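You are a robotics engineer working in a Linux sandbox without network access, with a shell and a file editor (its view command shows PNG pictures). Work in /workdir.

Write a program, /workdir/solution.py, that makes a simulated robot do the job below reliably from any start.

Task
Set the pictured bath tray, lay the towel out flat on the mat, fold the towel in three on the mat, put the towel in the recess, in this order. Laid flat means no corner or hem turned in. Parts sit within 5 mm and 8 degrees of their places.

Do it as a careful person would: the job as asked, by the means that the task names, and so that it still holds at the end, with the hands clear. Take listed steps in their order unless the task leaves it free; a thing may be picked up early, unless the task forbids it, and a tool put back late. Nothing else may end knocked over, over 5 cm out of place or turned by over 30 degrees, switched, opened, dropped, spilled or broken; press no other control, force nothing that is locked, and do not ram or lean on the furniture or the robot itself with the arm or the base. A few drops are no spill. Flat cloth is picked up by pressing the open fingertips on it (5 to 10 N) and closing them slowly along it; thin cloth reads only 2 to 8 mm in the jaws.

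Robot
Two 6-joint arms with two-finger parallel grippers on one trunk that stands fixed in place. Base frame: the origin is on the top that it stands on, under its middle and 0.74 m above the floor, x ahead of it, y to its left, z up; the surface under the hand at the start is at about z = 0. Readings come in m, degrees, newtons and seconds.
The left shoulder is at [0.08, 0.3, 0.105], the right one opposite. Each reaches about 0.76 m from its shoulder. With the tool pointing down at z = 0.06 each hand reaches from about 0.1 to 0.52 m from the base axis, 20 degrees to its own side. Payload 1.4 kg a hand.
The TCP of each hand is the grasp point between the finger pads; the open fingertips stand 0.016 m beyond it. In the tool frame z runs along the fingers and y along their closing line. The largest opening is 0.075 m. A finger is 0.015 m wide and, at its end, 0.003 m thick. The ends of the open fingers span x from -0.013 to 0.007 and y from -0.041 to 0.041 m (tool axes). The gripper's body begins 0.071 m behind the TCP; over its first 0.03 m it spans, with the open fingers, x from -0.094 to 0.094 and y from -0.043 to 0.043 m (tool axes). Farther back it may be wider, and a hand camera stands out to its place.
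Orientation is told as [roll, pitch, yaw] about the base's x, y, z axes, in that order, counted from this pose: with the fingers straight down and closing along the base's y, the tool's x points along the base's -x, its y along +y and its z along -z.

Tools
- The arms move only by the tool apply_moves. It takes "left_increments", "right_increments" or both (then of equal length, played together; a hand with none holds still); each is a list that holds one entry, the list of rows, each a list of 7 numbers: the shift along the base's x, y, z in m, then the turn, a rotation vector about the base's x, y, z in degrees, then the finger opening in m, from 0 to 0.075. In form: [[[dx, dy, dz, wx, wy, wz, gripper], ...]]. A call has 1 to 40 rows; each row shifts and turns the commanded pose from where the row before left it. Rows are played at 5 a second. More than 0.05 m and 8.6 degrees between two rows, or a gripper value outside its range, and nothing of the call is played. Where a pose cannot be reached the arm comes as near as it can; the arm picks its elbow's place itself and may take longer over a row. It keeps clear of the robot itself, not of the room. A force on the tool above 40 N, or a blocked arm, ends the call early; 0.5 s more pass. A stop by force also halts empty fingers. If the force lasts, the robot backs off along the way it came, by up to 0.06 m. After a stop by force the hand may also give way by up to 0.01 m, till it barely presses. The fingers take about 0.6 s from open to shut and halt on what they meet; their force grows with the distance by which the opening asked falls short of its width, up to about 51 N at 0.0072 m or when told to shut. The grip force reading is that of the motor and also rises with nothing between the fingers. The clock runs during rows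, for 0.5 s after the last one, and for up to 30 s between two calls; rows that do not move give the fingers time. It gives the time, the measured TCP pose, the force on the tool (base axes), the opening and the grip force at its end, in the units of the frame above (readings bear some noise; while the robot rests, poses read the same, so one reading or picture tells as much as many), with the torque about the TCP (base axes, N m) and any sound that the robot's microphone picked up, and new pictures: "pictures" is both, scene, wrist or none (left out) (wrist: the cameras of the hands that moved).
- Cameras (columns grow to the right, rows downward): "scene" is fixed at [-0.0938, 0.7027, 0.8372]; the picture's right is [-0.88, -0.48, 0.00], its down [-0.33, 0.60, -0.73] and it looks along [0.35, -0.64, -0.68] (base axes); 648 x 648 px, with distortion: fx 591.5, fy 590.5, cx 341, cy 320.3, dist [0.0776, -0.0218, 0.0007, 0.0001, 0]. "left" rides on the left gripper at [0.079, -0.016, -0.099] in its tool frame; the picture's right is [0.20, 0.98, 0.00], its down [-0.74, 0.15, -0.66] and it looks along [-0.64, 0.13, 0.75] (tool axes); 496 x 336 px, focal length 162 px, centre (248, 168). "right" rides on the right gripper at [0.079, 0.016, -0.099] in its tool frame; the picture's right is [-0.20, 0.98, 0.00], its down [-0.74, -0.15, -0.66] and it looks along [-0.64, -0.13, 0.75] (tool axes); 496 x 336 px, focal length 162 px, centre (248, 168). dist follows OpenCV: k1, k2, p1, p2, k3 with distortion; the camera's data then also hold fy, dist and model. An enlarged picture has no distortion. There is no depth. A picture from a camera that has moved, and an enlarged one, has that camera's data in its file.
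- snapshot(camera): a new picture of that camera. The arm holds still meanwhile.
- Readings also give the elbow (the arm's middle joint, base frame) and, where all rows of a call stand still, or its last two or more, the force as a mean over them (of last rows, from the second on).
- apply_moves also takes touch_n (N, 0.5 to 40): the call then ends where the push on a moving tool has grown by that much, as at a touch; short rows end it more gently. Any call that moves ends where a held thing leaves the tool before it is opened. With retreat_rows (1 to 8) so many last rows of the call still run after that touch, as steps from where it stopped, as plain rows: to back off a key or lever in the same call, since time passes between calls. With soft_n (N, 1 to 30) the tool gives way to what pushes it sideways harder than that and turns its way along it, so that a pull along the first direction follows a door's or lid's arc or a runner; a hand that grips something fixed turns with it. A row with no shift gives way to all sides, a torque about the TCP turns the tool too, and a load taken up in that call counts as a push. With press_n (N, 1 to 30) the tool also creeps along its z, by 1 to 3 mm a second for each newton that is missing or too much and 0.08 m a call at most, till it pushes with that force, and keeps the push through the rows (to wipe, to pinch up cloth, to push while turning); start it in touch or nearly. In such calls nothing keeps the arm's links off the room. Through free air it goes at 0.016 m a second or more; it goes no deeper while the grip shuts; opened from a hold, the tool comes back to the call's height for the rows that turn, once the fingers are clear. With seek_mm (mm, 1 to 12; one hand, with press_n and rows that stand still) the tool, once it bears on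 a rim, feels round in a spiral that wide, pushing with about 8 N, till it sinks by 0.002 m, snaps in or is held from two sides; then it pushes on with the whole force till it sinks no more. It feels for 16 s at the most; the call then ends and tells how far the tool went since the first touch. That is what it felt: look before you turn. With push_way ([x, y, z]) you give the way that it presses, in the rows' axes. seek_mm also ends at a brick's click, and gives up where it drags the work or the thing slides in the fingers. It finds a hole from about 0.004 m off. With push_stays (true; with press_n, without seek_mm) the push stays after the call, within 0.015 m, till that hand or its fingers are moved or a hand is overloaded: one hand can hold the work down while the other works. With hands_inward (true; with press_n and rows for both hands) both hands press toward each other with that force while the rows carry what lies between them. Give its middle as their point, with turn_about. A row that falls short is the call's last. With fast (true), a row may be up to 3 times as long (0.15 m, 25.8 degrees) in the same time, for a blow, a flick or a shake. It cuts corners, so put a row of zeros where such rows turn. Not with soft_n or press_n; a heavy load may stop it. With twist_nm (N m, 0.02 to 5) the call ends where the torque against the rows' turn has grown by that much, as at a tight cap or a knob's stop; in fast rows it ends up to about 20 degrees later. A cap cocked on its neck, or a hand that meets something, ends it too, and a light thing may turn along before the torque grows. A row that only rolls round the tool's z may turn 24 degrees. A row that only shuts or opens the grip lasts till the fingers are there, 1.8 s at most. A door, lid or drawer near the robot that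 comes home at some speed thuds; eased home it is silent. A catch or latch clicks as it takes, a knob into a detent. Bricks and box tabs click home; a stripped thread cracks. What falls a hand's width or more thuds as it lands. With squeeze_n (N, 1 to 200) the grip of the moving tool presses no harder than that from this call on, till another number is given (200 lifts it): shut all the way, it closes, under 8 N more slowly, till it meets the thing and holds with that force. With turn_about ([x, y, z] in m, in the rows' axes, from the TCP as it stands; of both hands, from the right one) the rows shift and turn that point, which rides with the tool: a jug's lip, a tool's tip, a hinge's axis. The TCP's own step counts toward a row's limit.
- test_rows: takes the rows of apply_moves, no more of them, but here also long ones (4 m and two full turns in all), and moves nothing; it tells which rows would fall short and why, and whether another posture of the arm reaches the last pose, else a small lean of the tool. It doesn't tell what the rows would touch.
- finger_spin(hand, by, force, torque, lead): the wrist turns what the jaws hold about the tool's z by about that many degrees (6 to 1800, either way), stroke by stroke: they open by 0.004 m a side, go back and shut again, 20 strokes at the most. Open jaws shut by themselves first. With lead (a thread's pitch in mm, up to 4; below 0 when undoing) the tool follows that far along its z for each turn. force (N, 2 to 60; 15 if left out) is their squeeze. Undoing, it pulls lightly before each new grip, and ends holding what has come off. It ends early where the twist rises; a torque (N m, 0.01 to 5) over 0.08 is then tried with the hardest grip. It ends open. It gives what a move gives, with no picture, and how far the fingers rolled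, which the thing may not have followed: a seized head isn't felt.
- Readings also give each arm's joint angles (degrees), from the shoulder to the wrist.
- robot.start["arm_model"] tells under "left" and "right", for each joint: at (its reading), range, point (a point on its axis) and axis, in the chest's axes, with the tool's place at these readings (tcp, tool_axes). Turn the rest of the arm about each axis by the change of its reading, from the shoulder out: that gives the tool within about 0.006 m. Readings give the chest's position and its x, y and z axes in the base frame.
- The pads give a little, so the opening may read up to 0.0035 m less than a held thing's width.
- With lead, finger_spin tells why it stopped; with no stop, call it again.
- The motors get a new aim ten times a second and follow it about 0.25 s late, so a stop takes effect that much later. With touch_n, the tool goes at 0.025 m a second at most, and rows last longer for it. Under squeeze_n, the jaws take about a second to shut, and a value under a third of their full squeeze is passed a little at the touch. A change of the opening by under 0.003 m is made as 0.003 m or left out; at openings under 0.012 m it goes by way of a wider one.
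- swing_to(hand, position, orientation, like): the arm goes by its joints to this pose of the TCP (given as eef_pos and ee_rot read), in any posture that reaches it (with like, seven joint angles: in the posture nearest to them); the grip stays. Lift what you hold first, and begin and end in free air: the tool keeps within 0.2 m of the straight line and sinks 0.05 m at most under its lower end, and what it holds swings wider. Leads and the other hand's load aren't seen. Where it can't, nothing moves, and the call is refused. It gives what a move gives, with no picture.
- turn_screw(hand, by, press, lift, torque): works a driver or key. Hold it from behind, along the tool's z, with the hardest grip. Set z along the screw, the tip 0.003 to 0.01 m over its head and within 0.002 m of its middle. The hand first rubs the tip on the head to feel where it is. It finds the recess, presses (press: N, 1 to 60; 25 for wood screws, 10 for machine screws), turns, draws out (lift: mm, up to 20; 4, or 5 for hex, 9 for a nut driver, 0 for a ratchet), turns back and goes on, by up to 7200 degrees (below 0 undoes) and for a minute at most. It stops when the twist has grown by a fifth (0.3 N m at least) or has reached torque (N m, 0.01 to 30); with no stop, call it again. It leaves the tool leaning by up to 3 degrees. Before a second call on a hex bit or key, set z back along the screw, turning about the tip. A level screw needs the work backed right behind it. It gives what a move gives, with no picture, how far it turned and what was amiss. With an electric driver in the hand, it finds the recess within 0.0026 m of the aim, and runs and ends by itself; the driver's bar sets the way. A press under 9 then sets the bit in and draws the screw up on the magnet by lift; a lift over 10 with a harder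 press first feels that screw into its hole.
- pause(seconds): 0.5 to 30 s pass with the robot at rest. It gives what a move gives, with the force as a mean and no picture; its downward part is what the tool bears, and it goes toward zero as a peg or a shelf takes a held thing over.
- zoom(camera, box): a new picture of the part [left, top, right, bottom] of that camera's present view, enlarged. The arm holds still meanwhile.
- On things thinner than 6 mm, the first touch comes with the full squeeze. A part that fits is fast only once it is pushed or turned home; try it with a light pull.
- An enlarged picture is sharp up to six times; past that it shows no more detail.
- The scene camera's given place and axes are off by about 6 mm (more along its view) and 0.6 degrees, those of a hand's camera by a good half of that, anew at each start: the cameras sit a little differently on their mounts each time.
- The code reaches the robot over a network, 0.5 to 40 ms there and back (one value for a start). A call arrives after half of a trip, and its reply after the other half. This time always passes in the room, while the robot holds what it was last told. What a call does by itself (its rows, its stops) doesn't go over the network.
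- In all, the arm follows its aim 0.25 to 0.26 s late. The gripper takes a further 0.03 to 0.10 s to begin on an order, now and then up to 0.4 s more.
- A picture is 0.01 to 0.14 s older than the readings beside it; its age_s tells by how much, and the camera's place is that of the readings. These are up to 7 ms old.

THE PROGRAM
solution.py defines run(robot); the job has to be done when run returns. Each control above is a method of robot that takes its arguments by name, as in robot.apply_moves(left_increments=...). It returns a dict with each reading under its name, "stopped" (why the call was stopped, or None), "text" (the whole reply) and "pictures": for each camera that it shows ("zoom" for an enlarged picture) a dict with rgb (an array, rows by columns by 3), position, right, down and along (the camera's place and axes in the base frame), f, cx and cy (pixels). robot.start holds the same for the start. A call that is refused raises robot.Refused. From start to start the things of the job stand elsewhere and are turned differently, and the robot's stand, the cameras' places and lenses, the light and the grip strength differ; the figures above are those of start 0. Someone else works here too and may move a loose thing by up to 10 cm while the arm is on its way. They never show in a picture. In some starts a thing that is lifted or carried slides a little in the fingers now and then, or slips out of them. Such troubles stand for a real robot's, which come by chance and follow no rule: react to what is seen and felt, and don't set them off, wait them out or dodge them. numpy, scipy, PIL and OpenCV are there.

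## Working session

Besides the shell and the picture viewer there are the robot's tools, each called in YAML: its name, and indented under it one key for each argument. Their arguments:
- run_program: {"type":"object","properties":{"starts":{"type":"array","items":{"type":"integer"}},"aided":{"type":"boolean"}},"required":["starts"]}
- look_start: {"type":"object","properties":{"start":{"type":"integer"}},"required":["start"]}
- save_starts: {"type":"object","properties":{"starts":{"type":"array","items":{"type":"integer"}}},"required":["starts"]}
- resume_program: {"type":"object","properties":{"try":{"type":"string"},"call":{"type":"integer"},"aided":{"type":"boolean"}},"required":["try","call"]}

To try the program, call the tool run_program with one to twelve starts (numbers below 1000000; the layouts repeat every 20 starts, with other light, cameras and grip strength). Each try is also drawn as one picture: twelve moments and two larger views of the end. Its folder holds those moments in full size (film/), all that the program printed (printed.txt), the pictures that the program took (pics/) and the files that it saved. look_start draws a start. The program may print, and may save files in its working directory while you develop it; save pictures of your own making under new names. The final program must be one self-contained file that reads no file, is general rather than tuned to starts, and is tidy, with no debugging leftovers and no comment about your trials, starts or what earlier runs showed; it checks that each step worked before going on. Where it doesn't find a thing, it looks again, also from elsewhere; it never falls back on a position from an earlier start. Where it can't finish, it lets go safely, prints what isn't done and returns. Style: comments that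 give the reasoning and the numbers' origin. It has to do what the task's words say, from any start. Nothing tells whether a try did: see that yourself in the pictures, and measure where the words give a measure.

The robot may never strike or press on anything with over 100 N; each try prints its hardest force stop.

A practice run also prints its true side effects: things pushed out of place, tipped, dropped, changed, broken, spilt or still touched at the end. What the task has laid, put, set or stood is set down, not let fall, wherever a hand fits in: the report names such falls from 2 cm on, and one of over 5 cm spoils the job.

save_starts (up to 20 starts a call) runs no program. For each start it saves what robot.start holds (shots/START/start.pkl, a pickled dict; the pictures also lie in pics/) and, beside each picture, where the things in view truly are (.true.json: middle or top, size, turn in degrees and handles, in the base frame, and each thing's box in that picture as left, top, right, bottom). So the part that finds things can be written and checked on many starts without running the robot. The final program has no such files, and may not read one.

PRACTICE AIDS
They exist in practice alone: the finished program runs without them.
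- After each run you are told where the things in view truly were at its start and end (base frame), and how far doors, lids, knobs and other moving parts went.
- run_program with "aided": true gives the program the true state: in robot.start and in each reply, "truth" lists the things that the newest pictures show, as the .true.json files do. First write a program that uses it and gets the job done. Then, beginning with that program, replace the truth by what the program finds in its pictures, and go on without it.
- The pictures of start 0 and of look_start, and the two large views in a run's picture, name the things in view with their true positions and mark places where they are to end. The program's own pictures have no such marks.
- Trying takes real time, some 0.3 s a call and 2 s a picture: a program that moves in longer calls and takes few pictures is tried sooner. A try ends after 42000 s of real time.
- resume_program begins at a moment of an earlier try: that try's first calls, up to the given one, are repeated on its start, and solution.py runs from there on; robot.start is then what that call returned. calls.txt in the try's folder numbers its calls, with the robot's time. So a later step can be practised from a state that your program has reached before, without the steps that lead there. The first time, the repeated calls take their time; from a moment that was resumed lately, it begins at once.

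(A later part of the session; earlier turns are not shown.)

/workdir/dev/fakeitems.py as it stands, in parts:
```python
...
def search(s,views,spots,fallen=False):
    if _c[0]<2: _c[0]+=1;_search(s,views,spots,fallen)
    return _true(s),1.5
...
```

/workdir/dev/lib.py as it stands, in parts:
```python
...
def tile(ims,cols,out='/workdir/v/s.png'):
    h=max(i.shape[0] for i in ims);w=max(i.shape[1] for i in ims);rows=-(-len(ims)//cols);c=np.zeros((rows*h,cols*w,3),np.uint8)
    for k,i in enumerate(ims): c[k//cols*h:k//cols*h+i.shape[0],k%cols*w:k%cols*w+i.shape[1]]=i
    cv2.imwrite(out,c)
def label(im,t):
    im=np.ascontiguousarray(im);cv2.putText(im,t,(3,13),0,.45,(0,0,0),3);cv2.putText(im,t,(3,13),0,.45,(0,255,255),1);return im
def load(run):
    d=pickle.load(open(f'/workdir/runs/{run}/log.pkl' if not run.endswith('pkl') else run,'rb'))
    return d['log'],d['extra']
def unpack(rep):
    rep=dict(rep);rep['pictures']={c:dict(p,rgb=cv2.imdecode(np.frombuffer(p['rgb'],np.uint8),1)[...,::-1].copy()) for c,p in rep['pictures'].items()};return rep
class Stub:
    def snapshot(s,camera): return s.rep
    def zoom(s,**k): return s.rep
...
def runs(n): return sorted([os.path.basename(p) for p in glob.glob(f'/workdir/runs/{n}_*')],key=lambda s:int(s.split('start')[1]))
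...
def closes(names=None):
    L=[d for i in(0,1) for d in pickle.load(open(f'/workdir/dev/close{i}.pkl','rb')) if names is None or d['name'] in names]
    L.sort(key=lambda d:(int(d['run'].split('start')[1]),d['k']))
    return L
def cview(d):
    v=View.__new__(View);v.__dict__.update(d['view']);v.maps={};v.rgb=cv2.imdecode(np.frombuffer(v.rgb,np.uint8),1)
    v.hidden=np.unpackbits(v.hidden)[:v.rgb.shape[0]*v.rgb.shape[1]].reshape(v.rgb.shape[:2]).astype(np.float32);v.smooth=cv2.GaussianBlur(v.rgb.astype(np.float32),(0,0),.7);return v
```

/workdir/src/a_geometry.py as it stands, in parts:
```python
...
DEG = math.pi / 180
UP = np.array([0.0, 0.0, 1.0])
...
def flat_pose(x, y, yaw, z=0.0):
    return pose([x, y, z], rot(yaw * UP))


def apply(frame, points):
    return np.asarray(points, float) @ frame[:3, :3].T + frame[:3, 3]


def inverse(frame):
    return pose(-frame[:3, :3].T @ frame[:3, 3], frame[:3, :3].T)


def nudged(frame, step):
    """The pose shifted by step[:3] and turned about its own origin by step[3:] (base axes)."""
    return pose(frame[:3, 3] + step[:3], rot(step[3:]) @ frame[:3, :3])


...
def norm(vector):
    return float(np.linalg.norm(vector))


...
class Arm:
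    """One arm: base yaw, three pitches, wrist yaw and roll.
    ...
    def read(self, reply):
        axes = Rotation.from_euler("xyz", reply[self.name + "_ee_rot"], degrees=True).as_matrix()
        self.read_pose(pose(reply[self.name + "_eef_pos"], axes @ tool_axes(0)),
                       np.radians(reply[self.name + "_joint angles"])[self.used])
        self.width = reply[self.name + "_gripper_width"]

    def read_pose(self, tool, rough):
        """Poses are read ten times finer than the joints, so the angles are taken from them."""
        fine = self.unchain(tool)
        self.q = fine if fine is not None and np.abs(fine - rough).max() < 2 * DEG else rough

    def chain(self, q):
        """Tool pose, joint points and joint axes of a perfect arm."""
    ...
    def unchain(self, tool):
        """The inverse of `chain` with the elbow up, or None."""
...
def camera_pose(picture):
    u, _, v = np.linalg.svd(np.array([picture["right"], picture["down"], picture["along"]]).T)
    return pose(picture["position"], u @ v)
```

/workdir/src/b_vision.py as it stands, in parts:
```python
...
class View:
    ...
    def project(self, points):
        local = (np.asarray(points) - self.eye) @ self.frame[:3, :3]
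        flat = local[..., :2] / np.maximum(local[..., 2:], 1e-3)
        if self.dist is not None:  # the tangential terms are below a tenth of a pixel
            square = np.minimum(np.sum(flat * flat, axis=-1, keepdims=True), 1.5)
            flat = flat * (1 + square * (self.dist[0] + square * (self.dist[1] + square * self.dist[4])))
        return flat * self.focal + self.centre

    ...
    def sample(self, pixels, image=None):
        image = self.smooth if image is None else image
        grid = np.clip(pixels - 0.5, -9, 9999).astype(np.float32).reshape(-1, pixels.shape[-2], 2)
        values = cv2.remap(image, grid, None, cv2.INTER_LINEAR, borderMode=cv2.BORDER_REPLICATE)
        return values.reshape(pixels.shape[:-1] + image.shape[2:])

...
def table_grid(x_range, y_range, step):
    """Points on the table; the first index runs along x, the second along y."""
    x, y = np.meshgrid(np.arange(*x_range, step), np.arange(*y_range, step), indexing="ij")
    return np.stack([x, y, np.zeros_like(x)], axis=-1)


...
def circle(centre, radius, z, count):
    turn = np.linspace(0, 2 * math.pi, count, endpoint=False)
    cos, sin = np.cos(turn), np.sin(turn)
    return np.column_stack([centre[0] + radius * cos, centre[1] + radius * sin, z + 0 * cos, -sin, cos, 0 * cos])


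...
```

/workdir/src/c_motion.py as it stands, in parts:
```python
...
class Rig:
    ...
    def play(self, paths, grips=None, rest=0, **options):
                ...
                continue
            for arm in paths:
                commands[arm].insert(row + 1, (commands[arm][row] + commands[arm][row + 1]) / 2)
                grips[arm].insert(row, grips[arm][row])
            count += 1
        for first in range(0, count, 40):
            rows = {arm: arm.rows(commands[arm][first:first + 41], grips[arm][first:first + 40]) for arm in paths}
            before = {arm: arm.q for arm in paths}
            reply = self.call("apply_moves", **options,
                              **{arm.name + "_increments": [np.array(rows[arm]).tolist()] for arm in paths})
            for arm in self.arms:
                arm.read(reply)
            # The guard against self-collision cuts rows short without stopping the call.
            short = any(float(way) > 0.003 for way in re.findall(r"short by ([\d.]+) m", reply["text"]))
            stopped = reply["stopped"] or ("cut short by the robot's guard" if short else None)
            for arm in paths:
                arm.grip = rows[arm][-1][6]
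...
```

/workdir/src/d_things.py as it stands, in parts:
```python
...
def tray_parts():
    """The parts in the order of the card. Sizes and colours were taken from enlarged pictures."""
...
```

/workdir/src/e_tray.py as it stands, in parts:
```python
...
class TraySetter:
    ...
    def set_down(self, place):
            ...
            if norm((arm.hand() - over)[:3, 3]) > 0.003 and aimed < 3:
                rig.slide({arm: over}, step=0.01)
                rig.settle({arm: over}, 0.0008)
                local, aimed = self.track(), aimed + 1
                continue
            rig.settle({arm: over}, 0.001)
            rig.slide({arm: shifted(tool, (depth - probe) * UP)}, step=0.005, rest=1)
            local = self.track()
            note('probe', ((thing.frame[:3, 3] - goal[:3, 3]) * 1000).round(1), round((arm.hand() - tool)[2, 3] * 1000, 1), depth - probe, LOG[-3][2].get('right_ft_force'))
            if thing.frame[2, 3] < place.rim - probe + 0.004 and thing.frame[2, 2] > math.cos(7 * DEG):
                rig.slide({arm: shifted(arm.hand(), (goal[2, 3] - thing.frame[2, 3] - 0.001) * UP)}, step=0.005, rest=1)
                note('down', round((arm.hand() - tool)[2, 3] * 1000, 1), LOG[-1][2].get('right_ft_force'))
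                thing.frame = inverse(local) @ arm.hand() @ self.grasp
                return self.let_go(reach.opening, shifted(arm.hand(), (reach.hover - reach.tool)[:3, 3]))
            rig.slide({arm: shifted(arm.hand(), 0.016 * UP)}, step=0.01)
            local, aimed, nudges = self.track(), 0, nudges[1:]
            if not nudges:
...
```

```bash
cd /workdir/dev; cat > t33.py <<'E'
from lib import *
L=closes([sys.argv[1]]);print(len(L));st=int(sys.argv[2]);ims=[]
for i,d in list(enumerate(L))[int(sys.argv[3])::st][:48]:
    t=d['truth'][d['name']];ims.append(label(cv2.resize(cview(d).rgb[...,::-1],(248,168),interpolation=cv2.INTER_AREA),f"{i} s{d['run'][9:]}:{d['k']} t{t['tilt']} z{t['centre'][2]*1000:.0f}"))
tile(ims,8)
E
python3 t33.py dish 8 0
```

```text
435
```

View /workdir/v/s.png

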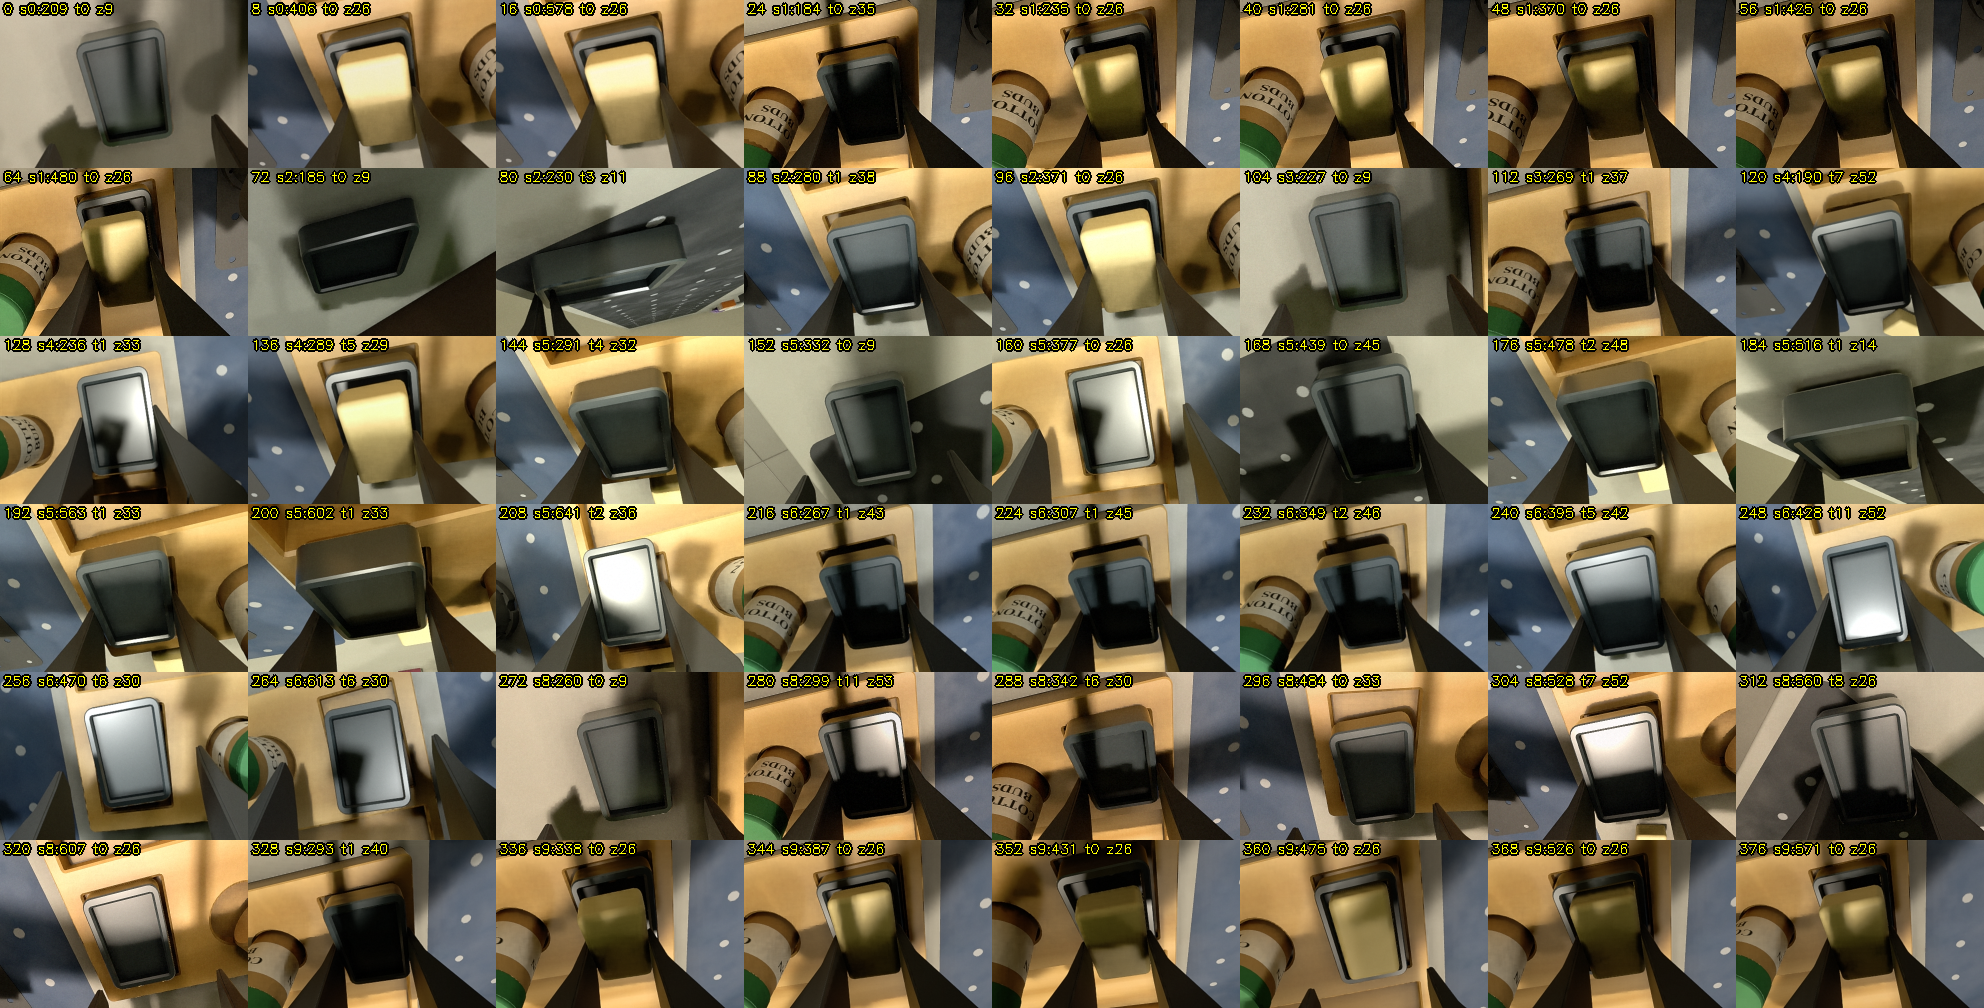

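```bash
cd /workdir/dev; cat >> lib.py <<'E'
def dishes(name='dish'):
    out=[]
    for d in closes(['dish','soap']):
        T=d['truth'];near=norm(np.subtract(T['soap']['centre'],T['dish']['centre'])[:2])<.025
        if near: d['name']='soap'
        if d['name']==name: out.append(d)
    return out
def true_frame(d,th):
    t=d['truth'][th.name];return d['E']@flat_pose(t['centre'][0],t['centre'][1],t['yaw']*DEG,t['centre'][2]-th.height/2)
E
cat > t34.py <<'E'
from lib import *
L=dishes();print(len(L));P={t.name:t for t in tray_parts()};th=P['dish'];ims=[]
S=[(i,d) for i,d in enumerate(L) if d['truth']['dish']['tilt']==0 and d['truth']['dish']['centre'][2] in(.009,.026)]
print([(i,d['run'][9:],d['k']) for i,d in S])
for i,d in S[::max(1,len(S)//8)][:8]:
    v=cview(d);f=true_frame(d,th)
    g=table_grid((-.045,.045),(-.035,.035),.00015)+.018*UP;im=v.sample(v.project(apply(f,g)),v.rgb.astype(np.float32))
    im=(255*(im/255)**.6).astype(np.uint8)[...,::-1].copy()
    for x in np.arange(-.04,.041,.01):
        for y in np.arange(-.03,.031,.01): cv2.circle(im,(int((y+.035)/.00015),int((x+.045)/.00015)),1,(0,0,255),-1)
    ims.append(label(im,str(i)))
tile(ims,4)
E
python3 t34.py
```

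```text
300
[(0, '0', 209), (6, '0', 239), (7, '1', 169), (16, '1', 216), (17, '2', 185), (20, '2', 203), (28, '2', 248), (29, '2', 253), (30, '2', 262), (36, '3', 227), (45, '3', 273), (46, '3', 278), (47, '4', 181), (64, '5', 255), (65, '5', 273), (76, '5', 320), (77, '5', 332), (84, '5', 374), (85, '5', 377), (86, '5', 396), (87, '5', 405), (88, '5', 407), (92, '5', 431), (108, '5', 510), (112, '5', 538), (135, '6', 233), (160, '6', 361), (161, '6', 365), (162, '6', 377), (191, '7', 232), (196, '7', 256), (197, '8', 260), (240, '8', 581), (245, '8', 607), (246, '8', 610), (247, '8', 632), (248, '9', 271), (257, '9', 313), (258, '10', 212), (276, '11', 200), (277, '11', 213), (278, '11', 225), (279, '11', 237), (280, '11', 249), (281, '11', 261), (282, '11', 273), (283, '11', 285), (284, '11', 307), (285, '11', 319), (286, '11', 331), (287, '11', 343), (288, '11', 355), (289, '11', 367), (290, '11', 379), (291, '11', 391), (292, '11', 413), (293, '11', 425), (294, '11', 437), (295, '11', 450), (296, '11', 462), (297, '11', 474), (298, '11', 486), (299, '11', 498)]
```

View /workdir/v/s.png

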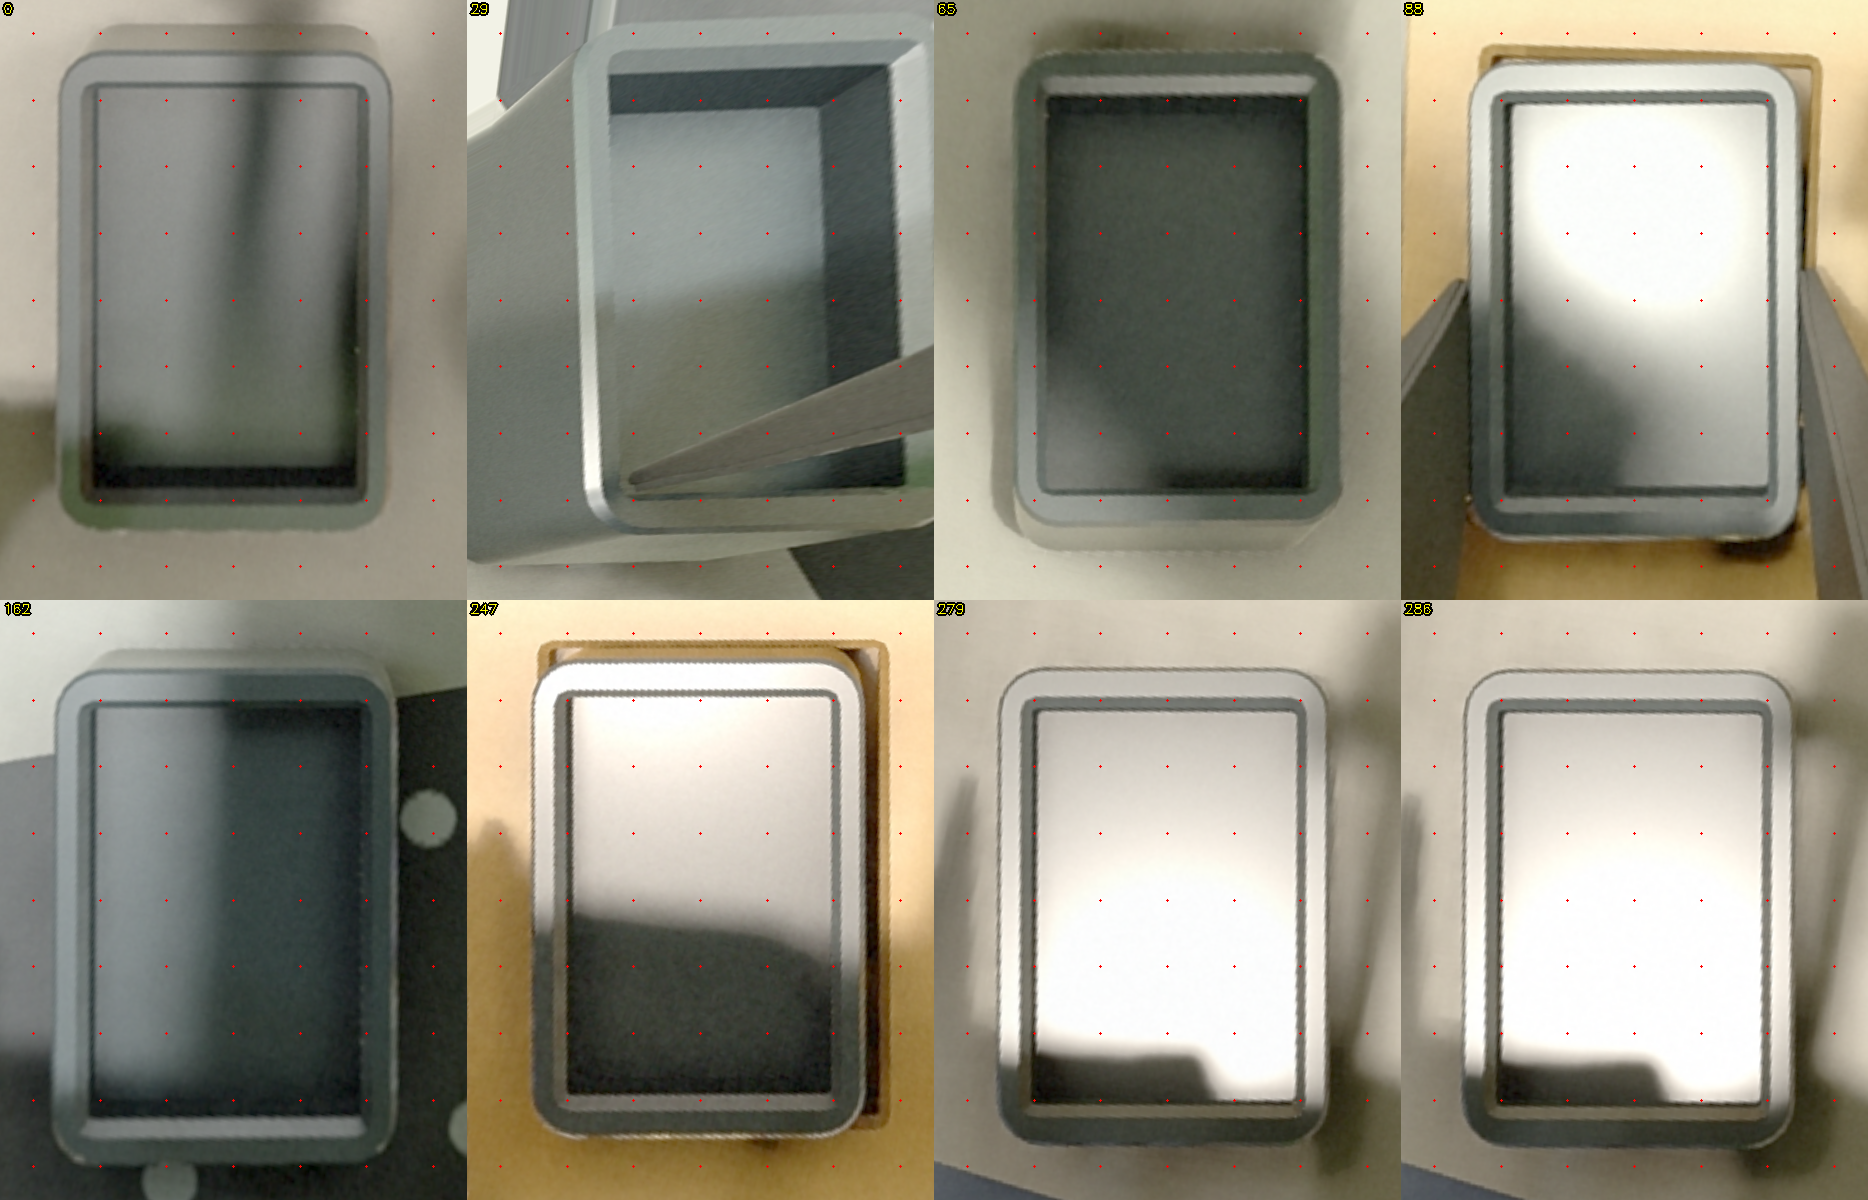

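```bash
cd /workdir; python3 - <<'E'
import re,glob,numpy as np
np.set_printoptions(precision=1,suppress=True,linewidth=170)
from collections import defaultdict
D=defaultdict(list)
for s in range(12):
    cur=None;first=False
    for l in open(f'runs/012_start{s}/notes.txt'):
        m=re.search(r'pick plan (mouthwash|lotion|bath oil|tub|lid|dish|soap) (\S+) tilt (\S+) \S+ (\w+)',l)
        if m: cur=m.group(1);first=m.group(4)!='table';tilt=m.group(3)
        m=re.search(r'^\[(\d+) .*probe \[(.*?)\] (\S+)',l)
        if m and first and int(m.group(1))<650:
            D[cur].append((s,int(m.group(1)),int(tilt),*[float(x) for x in m.group(2).split()],float(m.group(3))));first=False
for k,v in D.items():
    v=np.array(v);print(k,len(v),'mean',v[:,3:].mean(0),'sd',v[:,3:].std(0))
    if k in('dish','lid'): print(v)
E
grep -h -E "held" runs/012_start*/notes.txt | wc -l; sed -n '/pick plan lid/,/pick plan dish/p' runs/012_start8/notes.txt | cut -c1-170 | head -30
```

```text
mouthwash 13 mean [-2.3 -0.5 12.4 11.8] sd [1.4 0.9 3.3 3. ]
lotion 12 mean [-1.   0.3 11.  10.6] sd [1.1 0.5 1.7 1.6]
bath oil 12 mean [-0.6  0.3  9.1  8.7] sd [1.3 0.6 2.4 2.1]
tub 12 mean [-0.9  0.2  5.3  5.1] sd [0.9 0.9 0.8 0.6]
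lid 13 mean [-0.7 -0.1  3.6  2.8] sd [1.6 0.5 1.7 1.3]
[[  0.  201.    7.    0.1   0.1   2.2   2. ]
 [  1.  161.    0.   -0.6   0.1   2.2   1.9]
 [  2.  177.    7.    0.4  -0.3   2.7   1.4]
 [  3.  219.    7.   -0.5   0.2   3.4   2.7]
 [  4.  173.    0.   -1.5  -0.1   0.8   0.5]
 [  5.  247.    7.   -1.2   0.8   3.1   2.6]
 [  6.  225.    7.    1.6  -1.3   5.    5. ]
 [  7.  224.    7.    0.3  -0.3   3.9   3.8]
 [  8.  200.    7.   -5.2  -0.4   5.2   2.4]
 [  8.  226.   14.   -2.3   0.7   7.7   5.5]
 [  9.  263.    7.    0.6  -0.1   4.3   3.3]
 [ 10.  204.    7.   -0.2  -0.3   3.8   3.4]
 [ 11.  192.    7.   -1.1  -0.1   2.7   2.1]]
dish 25 mean [-1.7 -0.7  4.3  3.7] sd [1.2 2.3 2.  1.9]
[[  0.  234.    0.   -1.7   1.5   3.1   1.9]
 [  1.  190.    0.   -2.5  -2.6   6.8   6.3]
 [  2.  284.    0.   -2.2   1.7   2.7   2.1]
 [  3.  254.    0.   -1.9  -1.7   5.8   5.5]
 [  4.  201.    0.   -0.2   1.8   1.2   1.2]
 [  4.  236.  -28.   -2.8  -4.1   6.1   5.9]
 [  5.  291.    0.   -1.1  -2.    4.8   3.7]
 [  5.  369.    0.   -0.    0.2   4.7   4.4]
 [  5.  419.  -32.   -1.8   0.7   3.4   2.8]
 [  5.  466.   -2.   -0.9  -1.7   7.3   5.9]
 [  5.  563.   -1.   -0.8  -1.2   5.    5.9]
 [  5.  632.  -36.   -3.9   3.    6.1   5.3]
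 [  6.  264.    0.   -3.   -0.5   6.4   5.9]
 [  6.  399.   -2.   -1.6  -2.7   2.    2.1]
 [  6.  425.  -44.   -3.7   1.4   8.3   6.8]
 [  7.  251.    0.   -1.3  -0.1   3.3   3.1]
 [  8.  280.    0.   -2.8   2.1   3.4   2.7]
 [  8.  311.  -18.   -1.7  -4.5   2.1   1.9]
 [  8.  342.  -15.   -1.5  -6.3   4.4   1.3]
 [  8.  508.    4.   -1.6  -0.1  -0.5  -0.1]
 [  8.  541.  -16.    0.4  -2.7   3.9   2.7]
 [  8.  567.  -15.   -1.4   0.9   2.7   2.7]
 [  8.  602.    0.   -0.2   0.8   2.9   2.4]
 [  9.  290.    0.   -4.1  -2.2   6.4   4.4]
 [ 10.  231.  -35.   -0.8   1.5   5.3   5.1]]
soap 28 mean [-0.8  0.5  8.   7.6] sd [1.3 2.1 2.8 2.3]
1429
[178 180s] pick plan lid 0.1 tilt 7 0.07100000000000001 tub
[181 187s] last look False 1.98 err(-1,-2,1) tilt 0/0
[184 192s] gripped 0.0399 0.041 err(-1,-2,1) tilt 0/0
[187 194s] held False 1.0 at [ 378.3 -491.4   37.7] err(-0,-2,2) tilt 1/1
[190 198s] held True 0.99 at [ 290.5 -314.4  108.5] err(1,0,-0) tilt 0/0
[196 202s] held True 0.99 at [ 294.5 -309.9   90.5] err(1,-0,-0) tilt 0/0
[200 204s] held True 0.68 at [ 289.7 -312.4   83.2] err(2,-1,0) tilt 0/25
[200 204s] probe [-5.2 -0.4  5.2] 2.4 0.002999999999999995 [-0.5, 0.2, 7.6]
[201 206s] down 1.8 [2.0, 0.9, 15.1]
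[205 208s] CHECK lid 1.74 [0.8  0.83] [-4.5 -0.9 -0.1] err(3,-1,-4) tilt 0/30 [0.288, -0.306, 0.091]
[205 208s] pick plan lid 0.0 tilt 14 0.07100000000000001 tub
[208 212s] last look True 1.69 err(4,-1,-4) tilt 0/30
[211 217s] gripped 0.0391 0.041 err(8,1,-2) tilt 0/43
[214 218s] held True 0.38 at [ 292.  -312.9  119.5] err(9,-0,-5) tilt 2/44
[214 218s]    wide 0.68 [-4.3 -0.3  5.9] err(3,-0,0) tilt 9/44
[217 220s] held True 0.73 at [ 293.1 -312.8  104.4] err(1,0,0) tilt 0/35
[223 224s] held True 0.71 at [ 295.  -311.7   91.3] err(2,-1,0) tilt 0/33
[226 226s] held True 0.72 at [ 292.6 -311.2   85.7] err(2,-0,1) tilt 0/23
[226 226s] probe [-2.3  0.7  7.7] 5.5 0.002999999999999995 [-0.1, 0.2, 2.4]
[229 228s] held True 0.76 at [ 297.3 -311.3  101.1] err(1,-0,1) tilt 2/24
[231 230s] TROUBLE a move was stopped in row 2 (right hand): the held thing left the tool; the commanded pose is now the measured one
[239 244s] stock 3 lid 0.45 err(0,5,9) tilt 40/0
[239 244s] stock 3 soap 1.5 err(-0,0,-0) tilt 0/0 yaw 2
[239 244s] stock 3 dish 1.66 err(0,0,-0) tilt 0/0 yaw 0
[241 248s] stock 4 lid 0.6 err(-1,-3,1) tilt 53/0
[241 248s] stock 4 soap 1.51 err(-1,0,0) tilt 0/0 yaw 1
[241 248s] stock 4 dish 1.63 err(1,1,-0) tilt 0/0 yaw 0
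[243 253s] stock 5 lid 0.7 err(-0,-0,-1) tilt 51/0
[243 253s] stock 5 soap 1.55 err(-0,1,-0) tilt 0/0 yaw 1
[243 253s] stock 5 dish 1.63 err(1,0,-0) tilt 0/0 yaw 1
```

```bash
cd /workdir/dev; cat > t35.py <<'E'
from lib import *
out=[]
for run in runs('012'):
    log,_=load(run);arm=Arm('right',unpack(log[0][2]));cmd=arm.chain(arm.q)[0];side=np.zeros(6);c0=arm.q.copy();moved=np.zeros(6,bool)
    for k,(name,kw,rep,w) in enumerate(log[:420]):
        if name=='snapshot' and kw['camera']=='right':
            q0=arm.q;arm.read_pose(camera_pose(rep['pictures']['right'])@inverse(arm.mount),arm.q)
            if out and out[-1]['k']==k-1: out[-1]['creep']=arm.q-q0
        if name!='apply_moves' or 'right_increments' not in kw: continue
        if 'press_n' in kw: break
        q0=arm.q;arm.read(rep);cs=[c0]
        for r in kw['right_increments'][0]:
            cmd=nudged(cmd,np.r_[r[:3],np.radians(r[3:6])]);c=arm.unchain(cmd);cs.append(cs[-1] if c is None else c)
        cs=np.array(cs)
        if rep['stopped']: cmd=arm.chain(arm.q)[0];c0=arm.q.copy();side[:]=0;continue
        new=side.copy()
        for st in np.diff(cs,axis=0): new=np.where(abs(st)>.04*DEG,np.sign(st),new)
        still=np.sum(np.cumprod([norm(r[:6])==0 for r in kw['right_icrements'.replace('icr','incr')][0][::-1]]))
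        out.append(dict(run=int(run[9:]),k=k,q=arm.q.copy(),dq=arm.q-q0,dc=cs[-1]-cs[0],d=cs[-1]-arm.q,old=side.copy(),new=new.copy(),n=len(cs)-1,still=still,load=arm.load(arm.q),tip=arm.chain(arm.q)[0][:3,3],F=rep['right_ft_force'],w=arm.width,cs=cs))
        side=new;c0=cs[-1]
pickle.dump(out,open('lag.pkl','wb'))
E
python3 t35.py; cat > t36.py <<'E'
from lib import *
O=pickle.load(open('lag.pkl','rb'));np.set_printoptions(precision=2)
for j in range(6):
    same=[];rev=[]
    for a,b in zip(O,O[1:]):
        if a['run']!=b['run'] or abs(b['dc']).max()>10*DEG or abs(b['dq'][j])<.1*DEG or abs(a['dq'][j])<.1*DEG or b['old'][j]==0: continue
        e=(b['dc'][j]-b['dq'][j])*b['new'][j]/DEG
        (same if b['old'][j]==b['new'][j] else rev).append((b['run'],e,abs(b['dq'][j])/DEG,b['still'],b['new'][j],abs(b['load'][min(max(j-1,0),3)])))
    same,rev=np.array(same),np.array(rev)
    print(j,'same',len(same),np.percentile(same[:,1],[10,25,50,75,90]),'rev/2',len(rev),np.percentile(rev[:,1]/2,[10,25,50,75,90]))
    print('   per run',np.array([np.median(rev[rev[:,0]==r,1])/2 for r in range(12)]),'iqr',np.array([np.subtract(*np.percentile(rev[rev[:,0]==r,1]/2,[75,25])) for r in range(12)]))
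    A=np.c_[np.ones(len(rev)),rev[:,5],rev[:,4],np.minimum(rev[:,2],2),rev[:,3]>0];x=np.linalg.lstsq(A,rev[:,1]/2,rcond=None)[0];print('   fit 1,load,dir,size,still',x,np.std(rev[:,1]/2-A@x))
C=np.array([o['creep'] for o in O if 'creep' in o]);print('creep',np.percentile(abs(C)/DEG,[50,90,99],axis=0))
E
python3 t36.py
```

```text
0 same 385 [-0.36 -0.24 -0.12  0.12  0.21] rev/2 804 [0.16 0.22 0.25 0.28 0.32]
   per run [0.26 0.26 0.25 0.26 0.26 0.25 0.23 0.25 0.26 0.24 0.24 0.25] iqr [0.05 0.06 0.09 0.07 0.08 0.06 0.08 0.05 0.06 0.05 0.08 0.03]
   fit 1,load,dir,size,still [ 0.3  -0.    0.   -0.09 -0.01] 0.0769431789262952
1 same 510 [-0.38 -0.25 -0.09  0.16  0.41] rev/2 634 [0.28 0.43 0.61 0.78 0.92]
   per run [0.72 0.44 0.6  0.66 0.62 0.64 0.52 0.69 0.6  0.71 0.73 0.75] iqr [0.41 0.28 0.4  0.35 0.29 0.4  0.33 0.31 0.28 0.24 0.22 0.27]
   fit 1,load,dir,size,still [ 0.69  0.03  0.   -0.15 -0.07] 0.20009043312493072
2 same 725 [-0.45 -0.24 -0.06  0.25  0.67] rev/2 754 [0.54 0.67 0.8  0.9  1.09]
   per run [0.82 0.83 0.76 0.85 0.74 0.82 0.82 0.84 0.85 0.71 0.71 0.81] iqr [0.32 0.16 0.2  0.36 0.27 0.2  0.17 0.21 0.15 0.26 0.26 0.27]
   fit 1,load,dir,size,still [ 0.82  0.04 -0.01 -0.08 -0.22] 0.24104766716717588
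3 same 880 [-0.55 -0.26 -0.02  0.41  0.93] rev/2 509 [0.27 0.4  0.55 0.75 1.09]
   per run [0.47 0.47 0.47 0.67 0.53 0.62 0.6  0.62 0.6  0.47 0.49 0.71] iqr [0.43 0.34 0.31 0.48 0.24 0.26 0.45 0.27 0.27 0.19 0.27 0.32]
   fit 1,load,dir,size,still [ 0.71  0.07  0.08  0.03 -0.26] 0.33959412740402345
4 same 386 [-0.31 -0.18 -0.06  0.13  0.35] rev/2 332 [0.24 0.33 0.38 0.43 0.53]
   per run [0.37 0.42 0.42 0.41 0.39 0.38 0.41 0.36 0.39 0.37 0.38 0.35] iqr [0.09 0.12 0.12 0.1  0.06 0.11 0.07 0.09 0.1  0.1  0.05 0.07]
   fit 1,load,dir,size,still [ 0.38  0.28 -0.   -0.07  0.01] 0.1384855855700041
5 same 452 [-0.46 -0.31 -0.18 -0.06  0.21] rev/2 956 [0.4  0.49 0.57 0.64 0.71]
   per run [0.55 0.54 0.63 0.53 0.63 0.58 0.51 0.56 0.56 0.59 0.56 0.65] iqr [0.16 0.15 0.15 0.17 0.11 0.14 0.17 0.14 0.15 0.12 0.13 0.15]
   fit 1,load,dir,size,still [ 0.69  0.15 -0.   -0.18 -0.02] 0.11618457135342017
creep [[0.06 0.1  0.12 0.11 0.05 0.08]
 [0.22 0.27 0.36 0.27 0.15 0.28]
 [0.42 0.45 0.73 0.47 0.25 0.48]]
```

```bash
cd /workdir/dev; cat > t37.py <<'E'
from lib import *
O=pickle.load(open('lag.pkl','rb'));np.set_printoptions(precision=2)
for o in O:
    if o['run']==int(sys.argv[1]) and int(sys.argv[2])<o['k']<int(sys.argv[3]):
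        print(o['k'],'n',o['n'],o['still'],'z%.0f'%(o['tip'][2]*1000),' | '.join('%5.1f %5.2f%s %5.2f'%(o['dq'][j]/DEG,o['d'][j]/DEG,'-0+'[int(o['new'][j])+1],(o['d'][j]-o.get('creep',np.zeros(6))[j])/DEG) for j in range(4)),o['F'])
E
python3 t37.py 4 150 266
```

```text
151 n 14 1 z84 -29.9 -0.17- -0.04 |  39.3  0.93+  0.89 | -33.4 -0.17+ -0.15 |  14.6  0.02-  0.09 [-1.7, 1.5, 0.0]
154 n 3 0 z63   0.0 -0.06- -0.06 |   0.5  1.09+  1.09 |   4.3  0.61+  0.61 |  -4.2 -0.66- -0.66 [-0.2, 0.8, 0.3]
155 n 4 0 z21  -0.0 -0.04- -0.04 |   2.6  0.93+  0.93 |   5.8  0.91+  0.91 |  -9.3 -0.54- -0.54 [0.6, 0.1, 1.6]
156 n 2 1 z20   0.1 -0.11- -0.11 |  -0.1 -0.77- -0.77 |   0.4  0.84+  0.84 |   0.2  0.30+  0.30 [2.1, -0.9, -0.6]
157 n 3 3 z19  -0.1 -0.01- -0.01 |  -0.0 -0.75- -0.75 |   0.2  0.61+  0.61 |   0.2  0.08+  0.08 [2.4, -1.9, 0.6]
158 n 4 0 z58   0.0 -0.02-  0.01 |  -1.5 -1.38- -1.33 |  -6.9 -0.83- -1.00 |   7.4  0.67+  0.78 [-1.1, 0.2, -1.9]
161 n 15 1 z127  30.8  0.41+  0.38 | -24.0  0.83+  0.85 |  15.1  0.59+  0.52 |  10.0  0.12+  0.18 [0.7, -0.4, 1.2]
164 n 4 0 z111  -0.4 -0.02- -0.02 |   0.8  0.41+  0.41 |   2.7  0.98+  0.98 |  -4.0 -0.83- -0.83 [-0.1, 0.2, 1.3]
165 n 2 1 z110   0.4  0.51+  0.51 |  -0.6 -0.90- -0.90 |   0.7  0.60+  0.60 |  -0.5 -0.34- -0.34 [3.4, -0.2, 0.4]
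166 n 2 1 z111  -0.2 -0.05- -0.05 |   0.1  0.86+  0.86 |  -0.3 -1.30- -1.30 |   0.1  0.89+  0.89 [-2.7, 0.6, -1.5]
167 n 2 1 z112   0.5  0.24+  0.25 |   0.3  0.70+  0.62 |  -0.5 -0.94- -0.95 |   0.6  0.65+  0.70 [-2.7, 0.1, -1.0]
170 n 2 1 z111  -0.3 -0.36- -0.36 |  -0.1 -1.06- -1.06 |   0.3  0.93+  0.93 |  -0.1 -0.29- -0.29 [2.7, 0.5, 1.5]
171 n 5 1 z99   0.2  0.18+  0.15 |   0.1  0.52+  0.53 |   2.7  0.36+  0.31 |  -2.7  0.07-  0.10 [1.2, -0.4, 1.2]
174 n 3 1 z98   0.0  0.12+  0.12 |   0.0  0.48+  0.48 |   0.1  0.66+  0.66 |  -0.2 -0.12- -0.12 [0.6, -1.1, 1.5]
175 n 2 2 z98   0.0  0.12+  0.12 |   0.1  0.40+  0.40 |  -0.0  0.70+  0.70 |   0.1 -0.18- -0.18 [0.4, 0.3, 1.3]
176 n 5 0 z158  -0.0  0.14+  0.20 |  -0.2  0.47+  0.51 | -13.5 -1.17- -1.12 |  13.5  0.82+  0.78 [-3.3, -0.3, -2.1]
179 n 12 1 z86 -17.1 -0.07- -0.02 |  13.0  0.68+  0.74 |   1.0  0.57+  0.42 | -13.7 -0.54- -0.40 [-1.2, 0.9, 1.1]
182 n 3 0 z71   1.0  0.33+  0.33 |   1.7  0.83+  0.83 |   1.0  0.79+  0.79 |  -3.3 -0.65- -0.65 [-0.3, -0.1, 2.3]
183 n 5 0 z25  -0.3 -0.27- -0.27 |   2.7  0.97+  0.97 |   7.2  0.78+  0.78 |  -9.8 -0.63- -0.63 [0.8, 0.3, 1.1]
184 n 3 3 z24  -0.0 -0.26- -0.26 |   0.1  0.82+  0.82 |   0.1  0.69+  0.69 |  -0.2 -0.40- -0.40 [-0.7, 1.1, 2.9]
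185 n 4 0 z60   0.1  0.41+  0.43 |  -1.4 -1.78- -1.75 |  -6.5 -0.93- -0.99 |   8.4  0.93+  0.92 [-0.3, 0.7, -3.5]
188 n 37 1 z69  10.0 -0.25- -0.27 | -41.9 -0.02+ -0.24 |  37.8  0.70+  0.80 |   4.3 -0.25+ -0.26 [0.8, -0.1, 1.2]
191 n 4 0 z55   0.2  0.71+  0.71 |  -1.1 -1.02- -1.02 |   3.7  0.78+  0.78 |  -6.1 -0.62- -0.62 [1.9, -2.1, 0.5]
192 n 2 1 z52   0.8  0.89+  0.89 |   1.0  0.18+  0.18 |   0.1  0.69+  0.69 |   0.1  0.87+  0.87 [-0.3, -2.4, 1.5]
193 n 2 1 z54   0.8  0.29+  0.29 |  -0.7 -1.03- -1.03 |  -0.1 -1.14- -1.14 |   0.8  0.56+  0.56 [-0.9, -1.0, -3.2]
194 n 2 1 z52  -1.0 -0.01- -0.20 |   0.7  0.20+ -0.06 |  -0.0 -1.10- -0.98 |  -0.3 -0.25- -0.31 [-2.0, 1.3, -2.1]
197 n 4 1 z54   5.5  0.31+  0.31 |  -1.1 -0.82- -0.82 |   0.0 -1.04- -1.04 |   1.1  0.52+  0.52 [0.2, -0.3, -3.0]
198 n 2 1 z53  -0.4 -0.34- -0.34 |   1.0  0.34+  0.34 |  -0.4 -0.62- -0.62 |   0.1 -0.62- -0.62 [-2.0, 1.1, -0.7]
199 n 5 1 z44  -0.5  0.22-  0.23 |   0.1  0.35+  0.03 |   2.2  1.20+  1.28 |  -2.7 -0.76- -0.70 [-0.4, 0.2, 7.2]
202 n 3 1 z44  -0.0  0.26-  0.26 |  -0.3  0.71+  0.71 |   0.1  1.56+  1.56 |   0.1 -1.39- -1.39 [0.5, 0.6, 8.9]
203 n 2 2 z41   0.1  0.14-  0.14 |   0.3  0.46+  0.46 |   0.4  1.12+  1.12 |  -0.5 -0.91- -0.91 [0.3, 0.4, 6.2]
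204 n 5 0 z104  -0.1  0.07-  0.03 |  -2.6 -0.54- -0.78 | -12.9 -0.94- -0.90 |  14.0  0.97+  0.88 [0.3, 0.8, -1.8]
207 n 2 2 z104  -0.0  0.06-  0.06 |  -0.2 -0.55- -0.55 |  -0.1 -0.82- -0.82 |   0.3  0.58+  0.58 [0.9, 0.3, -2.0]
208 n 3 0 z129  -0.1  0.10-  0.10 |   1.0  0.43+  0.43 |  -6.1 -0.98- -0.98 |   5.5  1.07+  1.07 [-2.4, 1.5, -1.8]
209 n 12 1 z268 -41.5 -0.29- -0.45 |  27.9  0.37+  0.17 | -45.1 -0.30-  0.04 |  -2.4 -0.47- -0.63 [-0.8, 3.3, -2.1]
211 n 10 1 z236 -31.3 -0.46- -0.66 |  14.3  0.86+  0.78 |   1.8  0.61+  0.86 |  -1.3  0.32-  0.32 [0.0, -0.2, 1.7]
213 n 10 1 z289 -16.3 -0.32- -0.64 | -28.9 -0.88- -0.79 |  16.2  0.86+  0.93 |   2.4  0.38+  0.72 [0.4, -2.7, 2.0]
215 n 40 0 z107 119.7  0.55+  0.55 |   1.8 -0.07+ -0.07 |  31.2  0.56+  0.56 |  -0.1 -0.03- -0.03 [1.5, 0.4, 0.9]
216 n 5 1 z108   8.8  0.44+  0.68 |  -0.2  0.22+  0.36 |   2.4  0.47+  0.46 |  -0.2  0.06-  0.10 [0.2, 0.5, 1.2]
219 n 3 0 z95  -2.0 -0.11- -0.11 |   1.8  0.63+  0.63 |   1.6  0.46+  0.46 |  -3.2 -0.30- -0.30 [0.4, 0.9, 0.4]
220 n 5 0 z49   0.4  0.34+  0.34 |   5.0  0.58+  0.58 |   6.9  0.57+  0.57 | -11.7 -0.56- -0.56 [0.0, -1.2, 1.9]
221 n 3 3 z47  -0.1  0.45+  0.45 |   0.3  0.23+  0.23 |   0.1  0.48+  0.48 |  -0.3 -0.22- -0.22 [-1.2, 0.6, 3.2]
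222 n 4 0 z87  -0.3 -0.08-  0.21 |  -4.6 -1.05- -0.83 |  -6.5 -1.15- -1.21 |   9.3  1.70+  1.56 [-0.8, 0.8, -3.7]
225 n 5 1 z69   2.9  0.56+  0.72 |   6.7  0.26+  0.51 |   4.0  0.83+  0.72 |  -2.4 -0.05- -0.01 [0.7, -0.8, 1.0]
228 n 3 0 z56   0.5  0.78+  0.94 |   1.9  0.31+  0.52 |   1.5  0.96+  0.80 |  -4.1 -0.14- -0.06 [1.4, -0.2, 0.9]
231 n 2 1 z55   0.7  0.40+  0.40 |   0.3  0.05-  0.05 |   0.2  0.58+  0.58 |  -0.6  0.27-  0.27 [0.5, -0.7, 0.0]
232 n 2 1 z55  -0.3 -0.29- -0.29 |  -0.0 -0.19- -0.19 |  -0.4 -0.91- -0.91 |  -0.0  1.64+  1.64 [-1.2, -1.2, -2.2]
233 n 2 1 z55  -0.3  0.05-  0.05 |   0.0 -0.41- -0.41 |   0.7  0.36+  0.36 |   0.2  1.79+  1.79 [0.0, 2.3, -0.4]
234 n 5 1 z50   0.3  0.66+  0.89 |   1.4  0.98+  1.26 |   0.3  0.62+  0.58 |  -0.6 -0.90- -0.93 [0.7, 0.0, 3.9]
237 n 4 0 z63   0.4  0.52+  0.85 |  -2.1 -0.74- -0.47 |  -2.1 -1.09- -1.24 |   2.5  1.68+  1.72 [0.5, -0.2, -3.5]
240 n 3 0 z56   0.4  0.53+  0.53 |   1.8  0.79+  0.79 |   0.9  0.52+  0.52 |  -0.9 -0.10- -0.10 [0.3, -1.5, 0.6]
241 n 2 1 z57   0.2  0.28+  0.28 |  -0.1 -0.78- -0.78 |  -0.9 -0.59- -0.59 |  -0.9 -0.16- -0.16 [-0.2, 0.4, -3.6]
242 n 2 1 z54  -0.4 -0.19- -0.19 |  -0.0 -0.78- -0.78 |   1.3  0.64+  0.64 |  -0.4  0.16-  0.16 [1.1, 3.6, -1.1]
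243 n 2 1 z57   0.5  0.11+  0.44 |   0.0 -0.74+ -0.53 |  -1.2 -0.61- -0.69 |   0.1  1.34+  1.42 [-0.1, -0.9, -3.0]
246 n 2 0 z53   0.3  0.15+  0.15 |   0.9  0.52+  0.52 |   1.6  0.07+  0.07 |   0.1  1.55+  1.55 [1.4, -0.4, 0.7]
247 n 2 1 z57  -0.8 -0.04- -0.04 |  -0.2 -1.04- -1.04 |  -2.2 -0.88- -0.88 |   0.2  1.62+  1.62 [-1.0, 0.7, -2.8]
248 n 2 1 z55   0.5  0.60+  0.60 |  -0.2 -0.99- -0.99 |   1.6  0.29+  0.29 |   0.0  1.72+  1.72 [1.7, 1.5, -1.5]
249 n 2 1 z58  -0.0  0.61+  0.87 |   0.1  0.63+  0.76 |  -1.5 -0.73- -0.84 |   0.2  1.56+  1.65 [-1.0, -1.7, -1.9]
252 n 2 0 z55   0.3  0.63+  0.63 |   0.6  0.47+  0.47 |   1.1  0.66+  0.66 |   0.2  1.39+  1.39 [0.6, -0.1, 0.5]
253 n 2 1 z57   0.2  0.40+  0.40 |  -0.2 -1.05- -1.05 |  -1.0 -0.61- -0.61 |  -0.0  0.35-  0.35 [-0.2, -0.4, -2.0]
254 n 2 1 z55  -0.4 -0.11- -0.11 |  -0.3 -0.81- -0.81 |   1.5  0.36+  0.36 |  -0.2  0.33-  0.33 [1.4, 2.1, -1.0]
255 n 2 1 z56   0.3  0.36+  0.69 |   0.8  0.32+  0.54 |  -1.6 -0.75- -0.85 |  -0.2  0.49-  0.52 [-1.2, -2.1, -1.4]
258 n 2 1 z56   0.2  0.18-  0.18 |  -0.9 -0.59- -0.59 |   1.2  0.36+  0.36 |   0.3  1.41+  1.41 [2.0, -0.2, -1.3]
259 n 2 1 z56   0.0 -0.05- -0.05 |   1.3  0.47+  0.47 |  -1.2 -0.94- -0.94 |   0.1  1.27+  1.27 [-1.8, -1.6, -1.7]
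260 n 2 1 z56  -0.2 -0.05- -0.05 |  -0.8 -0.84- -0.84 |   0.8  0.54+  0.54 |   0.0  0.23-  0.23 [2.1, 1.9, -1.3]
261 n 5 1 z49   0.1 -0.20-  0.16 |   1.6  0.86+  1.09 |   0.8  0.59+  0.49 |  -1.7 -0.87- -0.80 [0.0, 2.4, 2.7]
264 n 4 1 z46   0.4 -0.24- -0.24 |   0.9  0.81+  0.81 |   0.0  1.14+  1.14 |  -0.5 -1.82- -1.82 [0.4, 3.7, 5.3]
265 n 2 2 z44  -0.1 -0.15- -0.15 |   0.1  0.72+  0.72 |   0.6  0.56+  0.56 |  -0.7 -1.10- -1.10 [-0.3, 0.9, 2.2]
```

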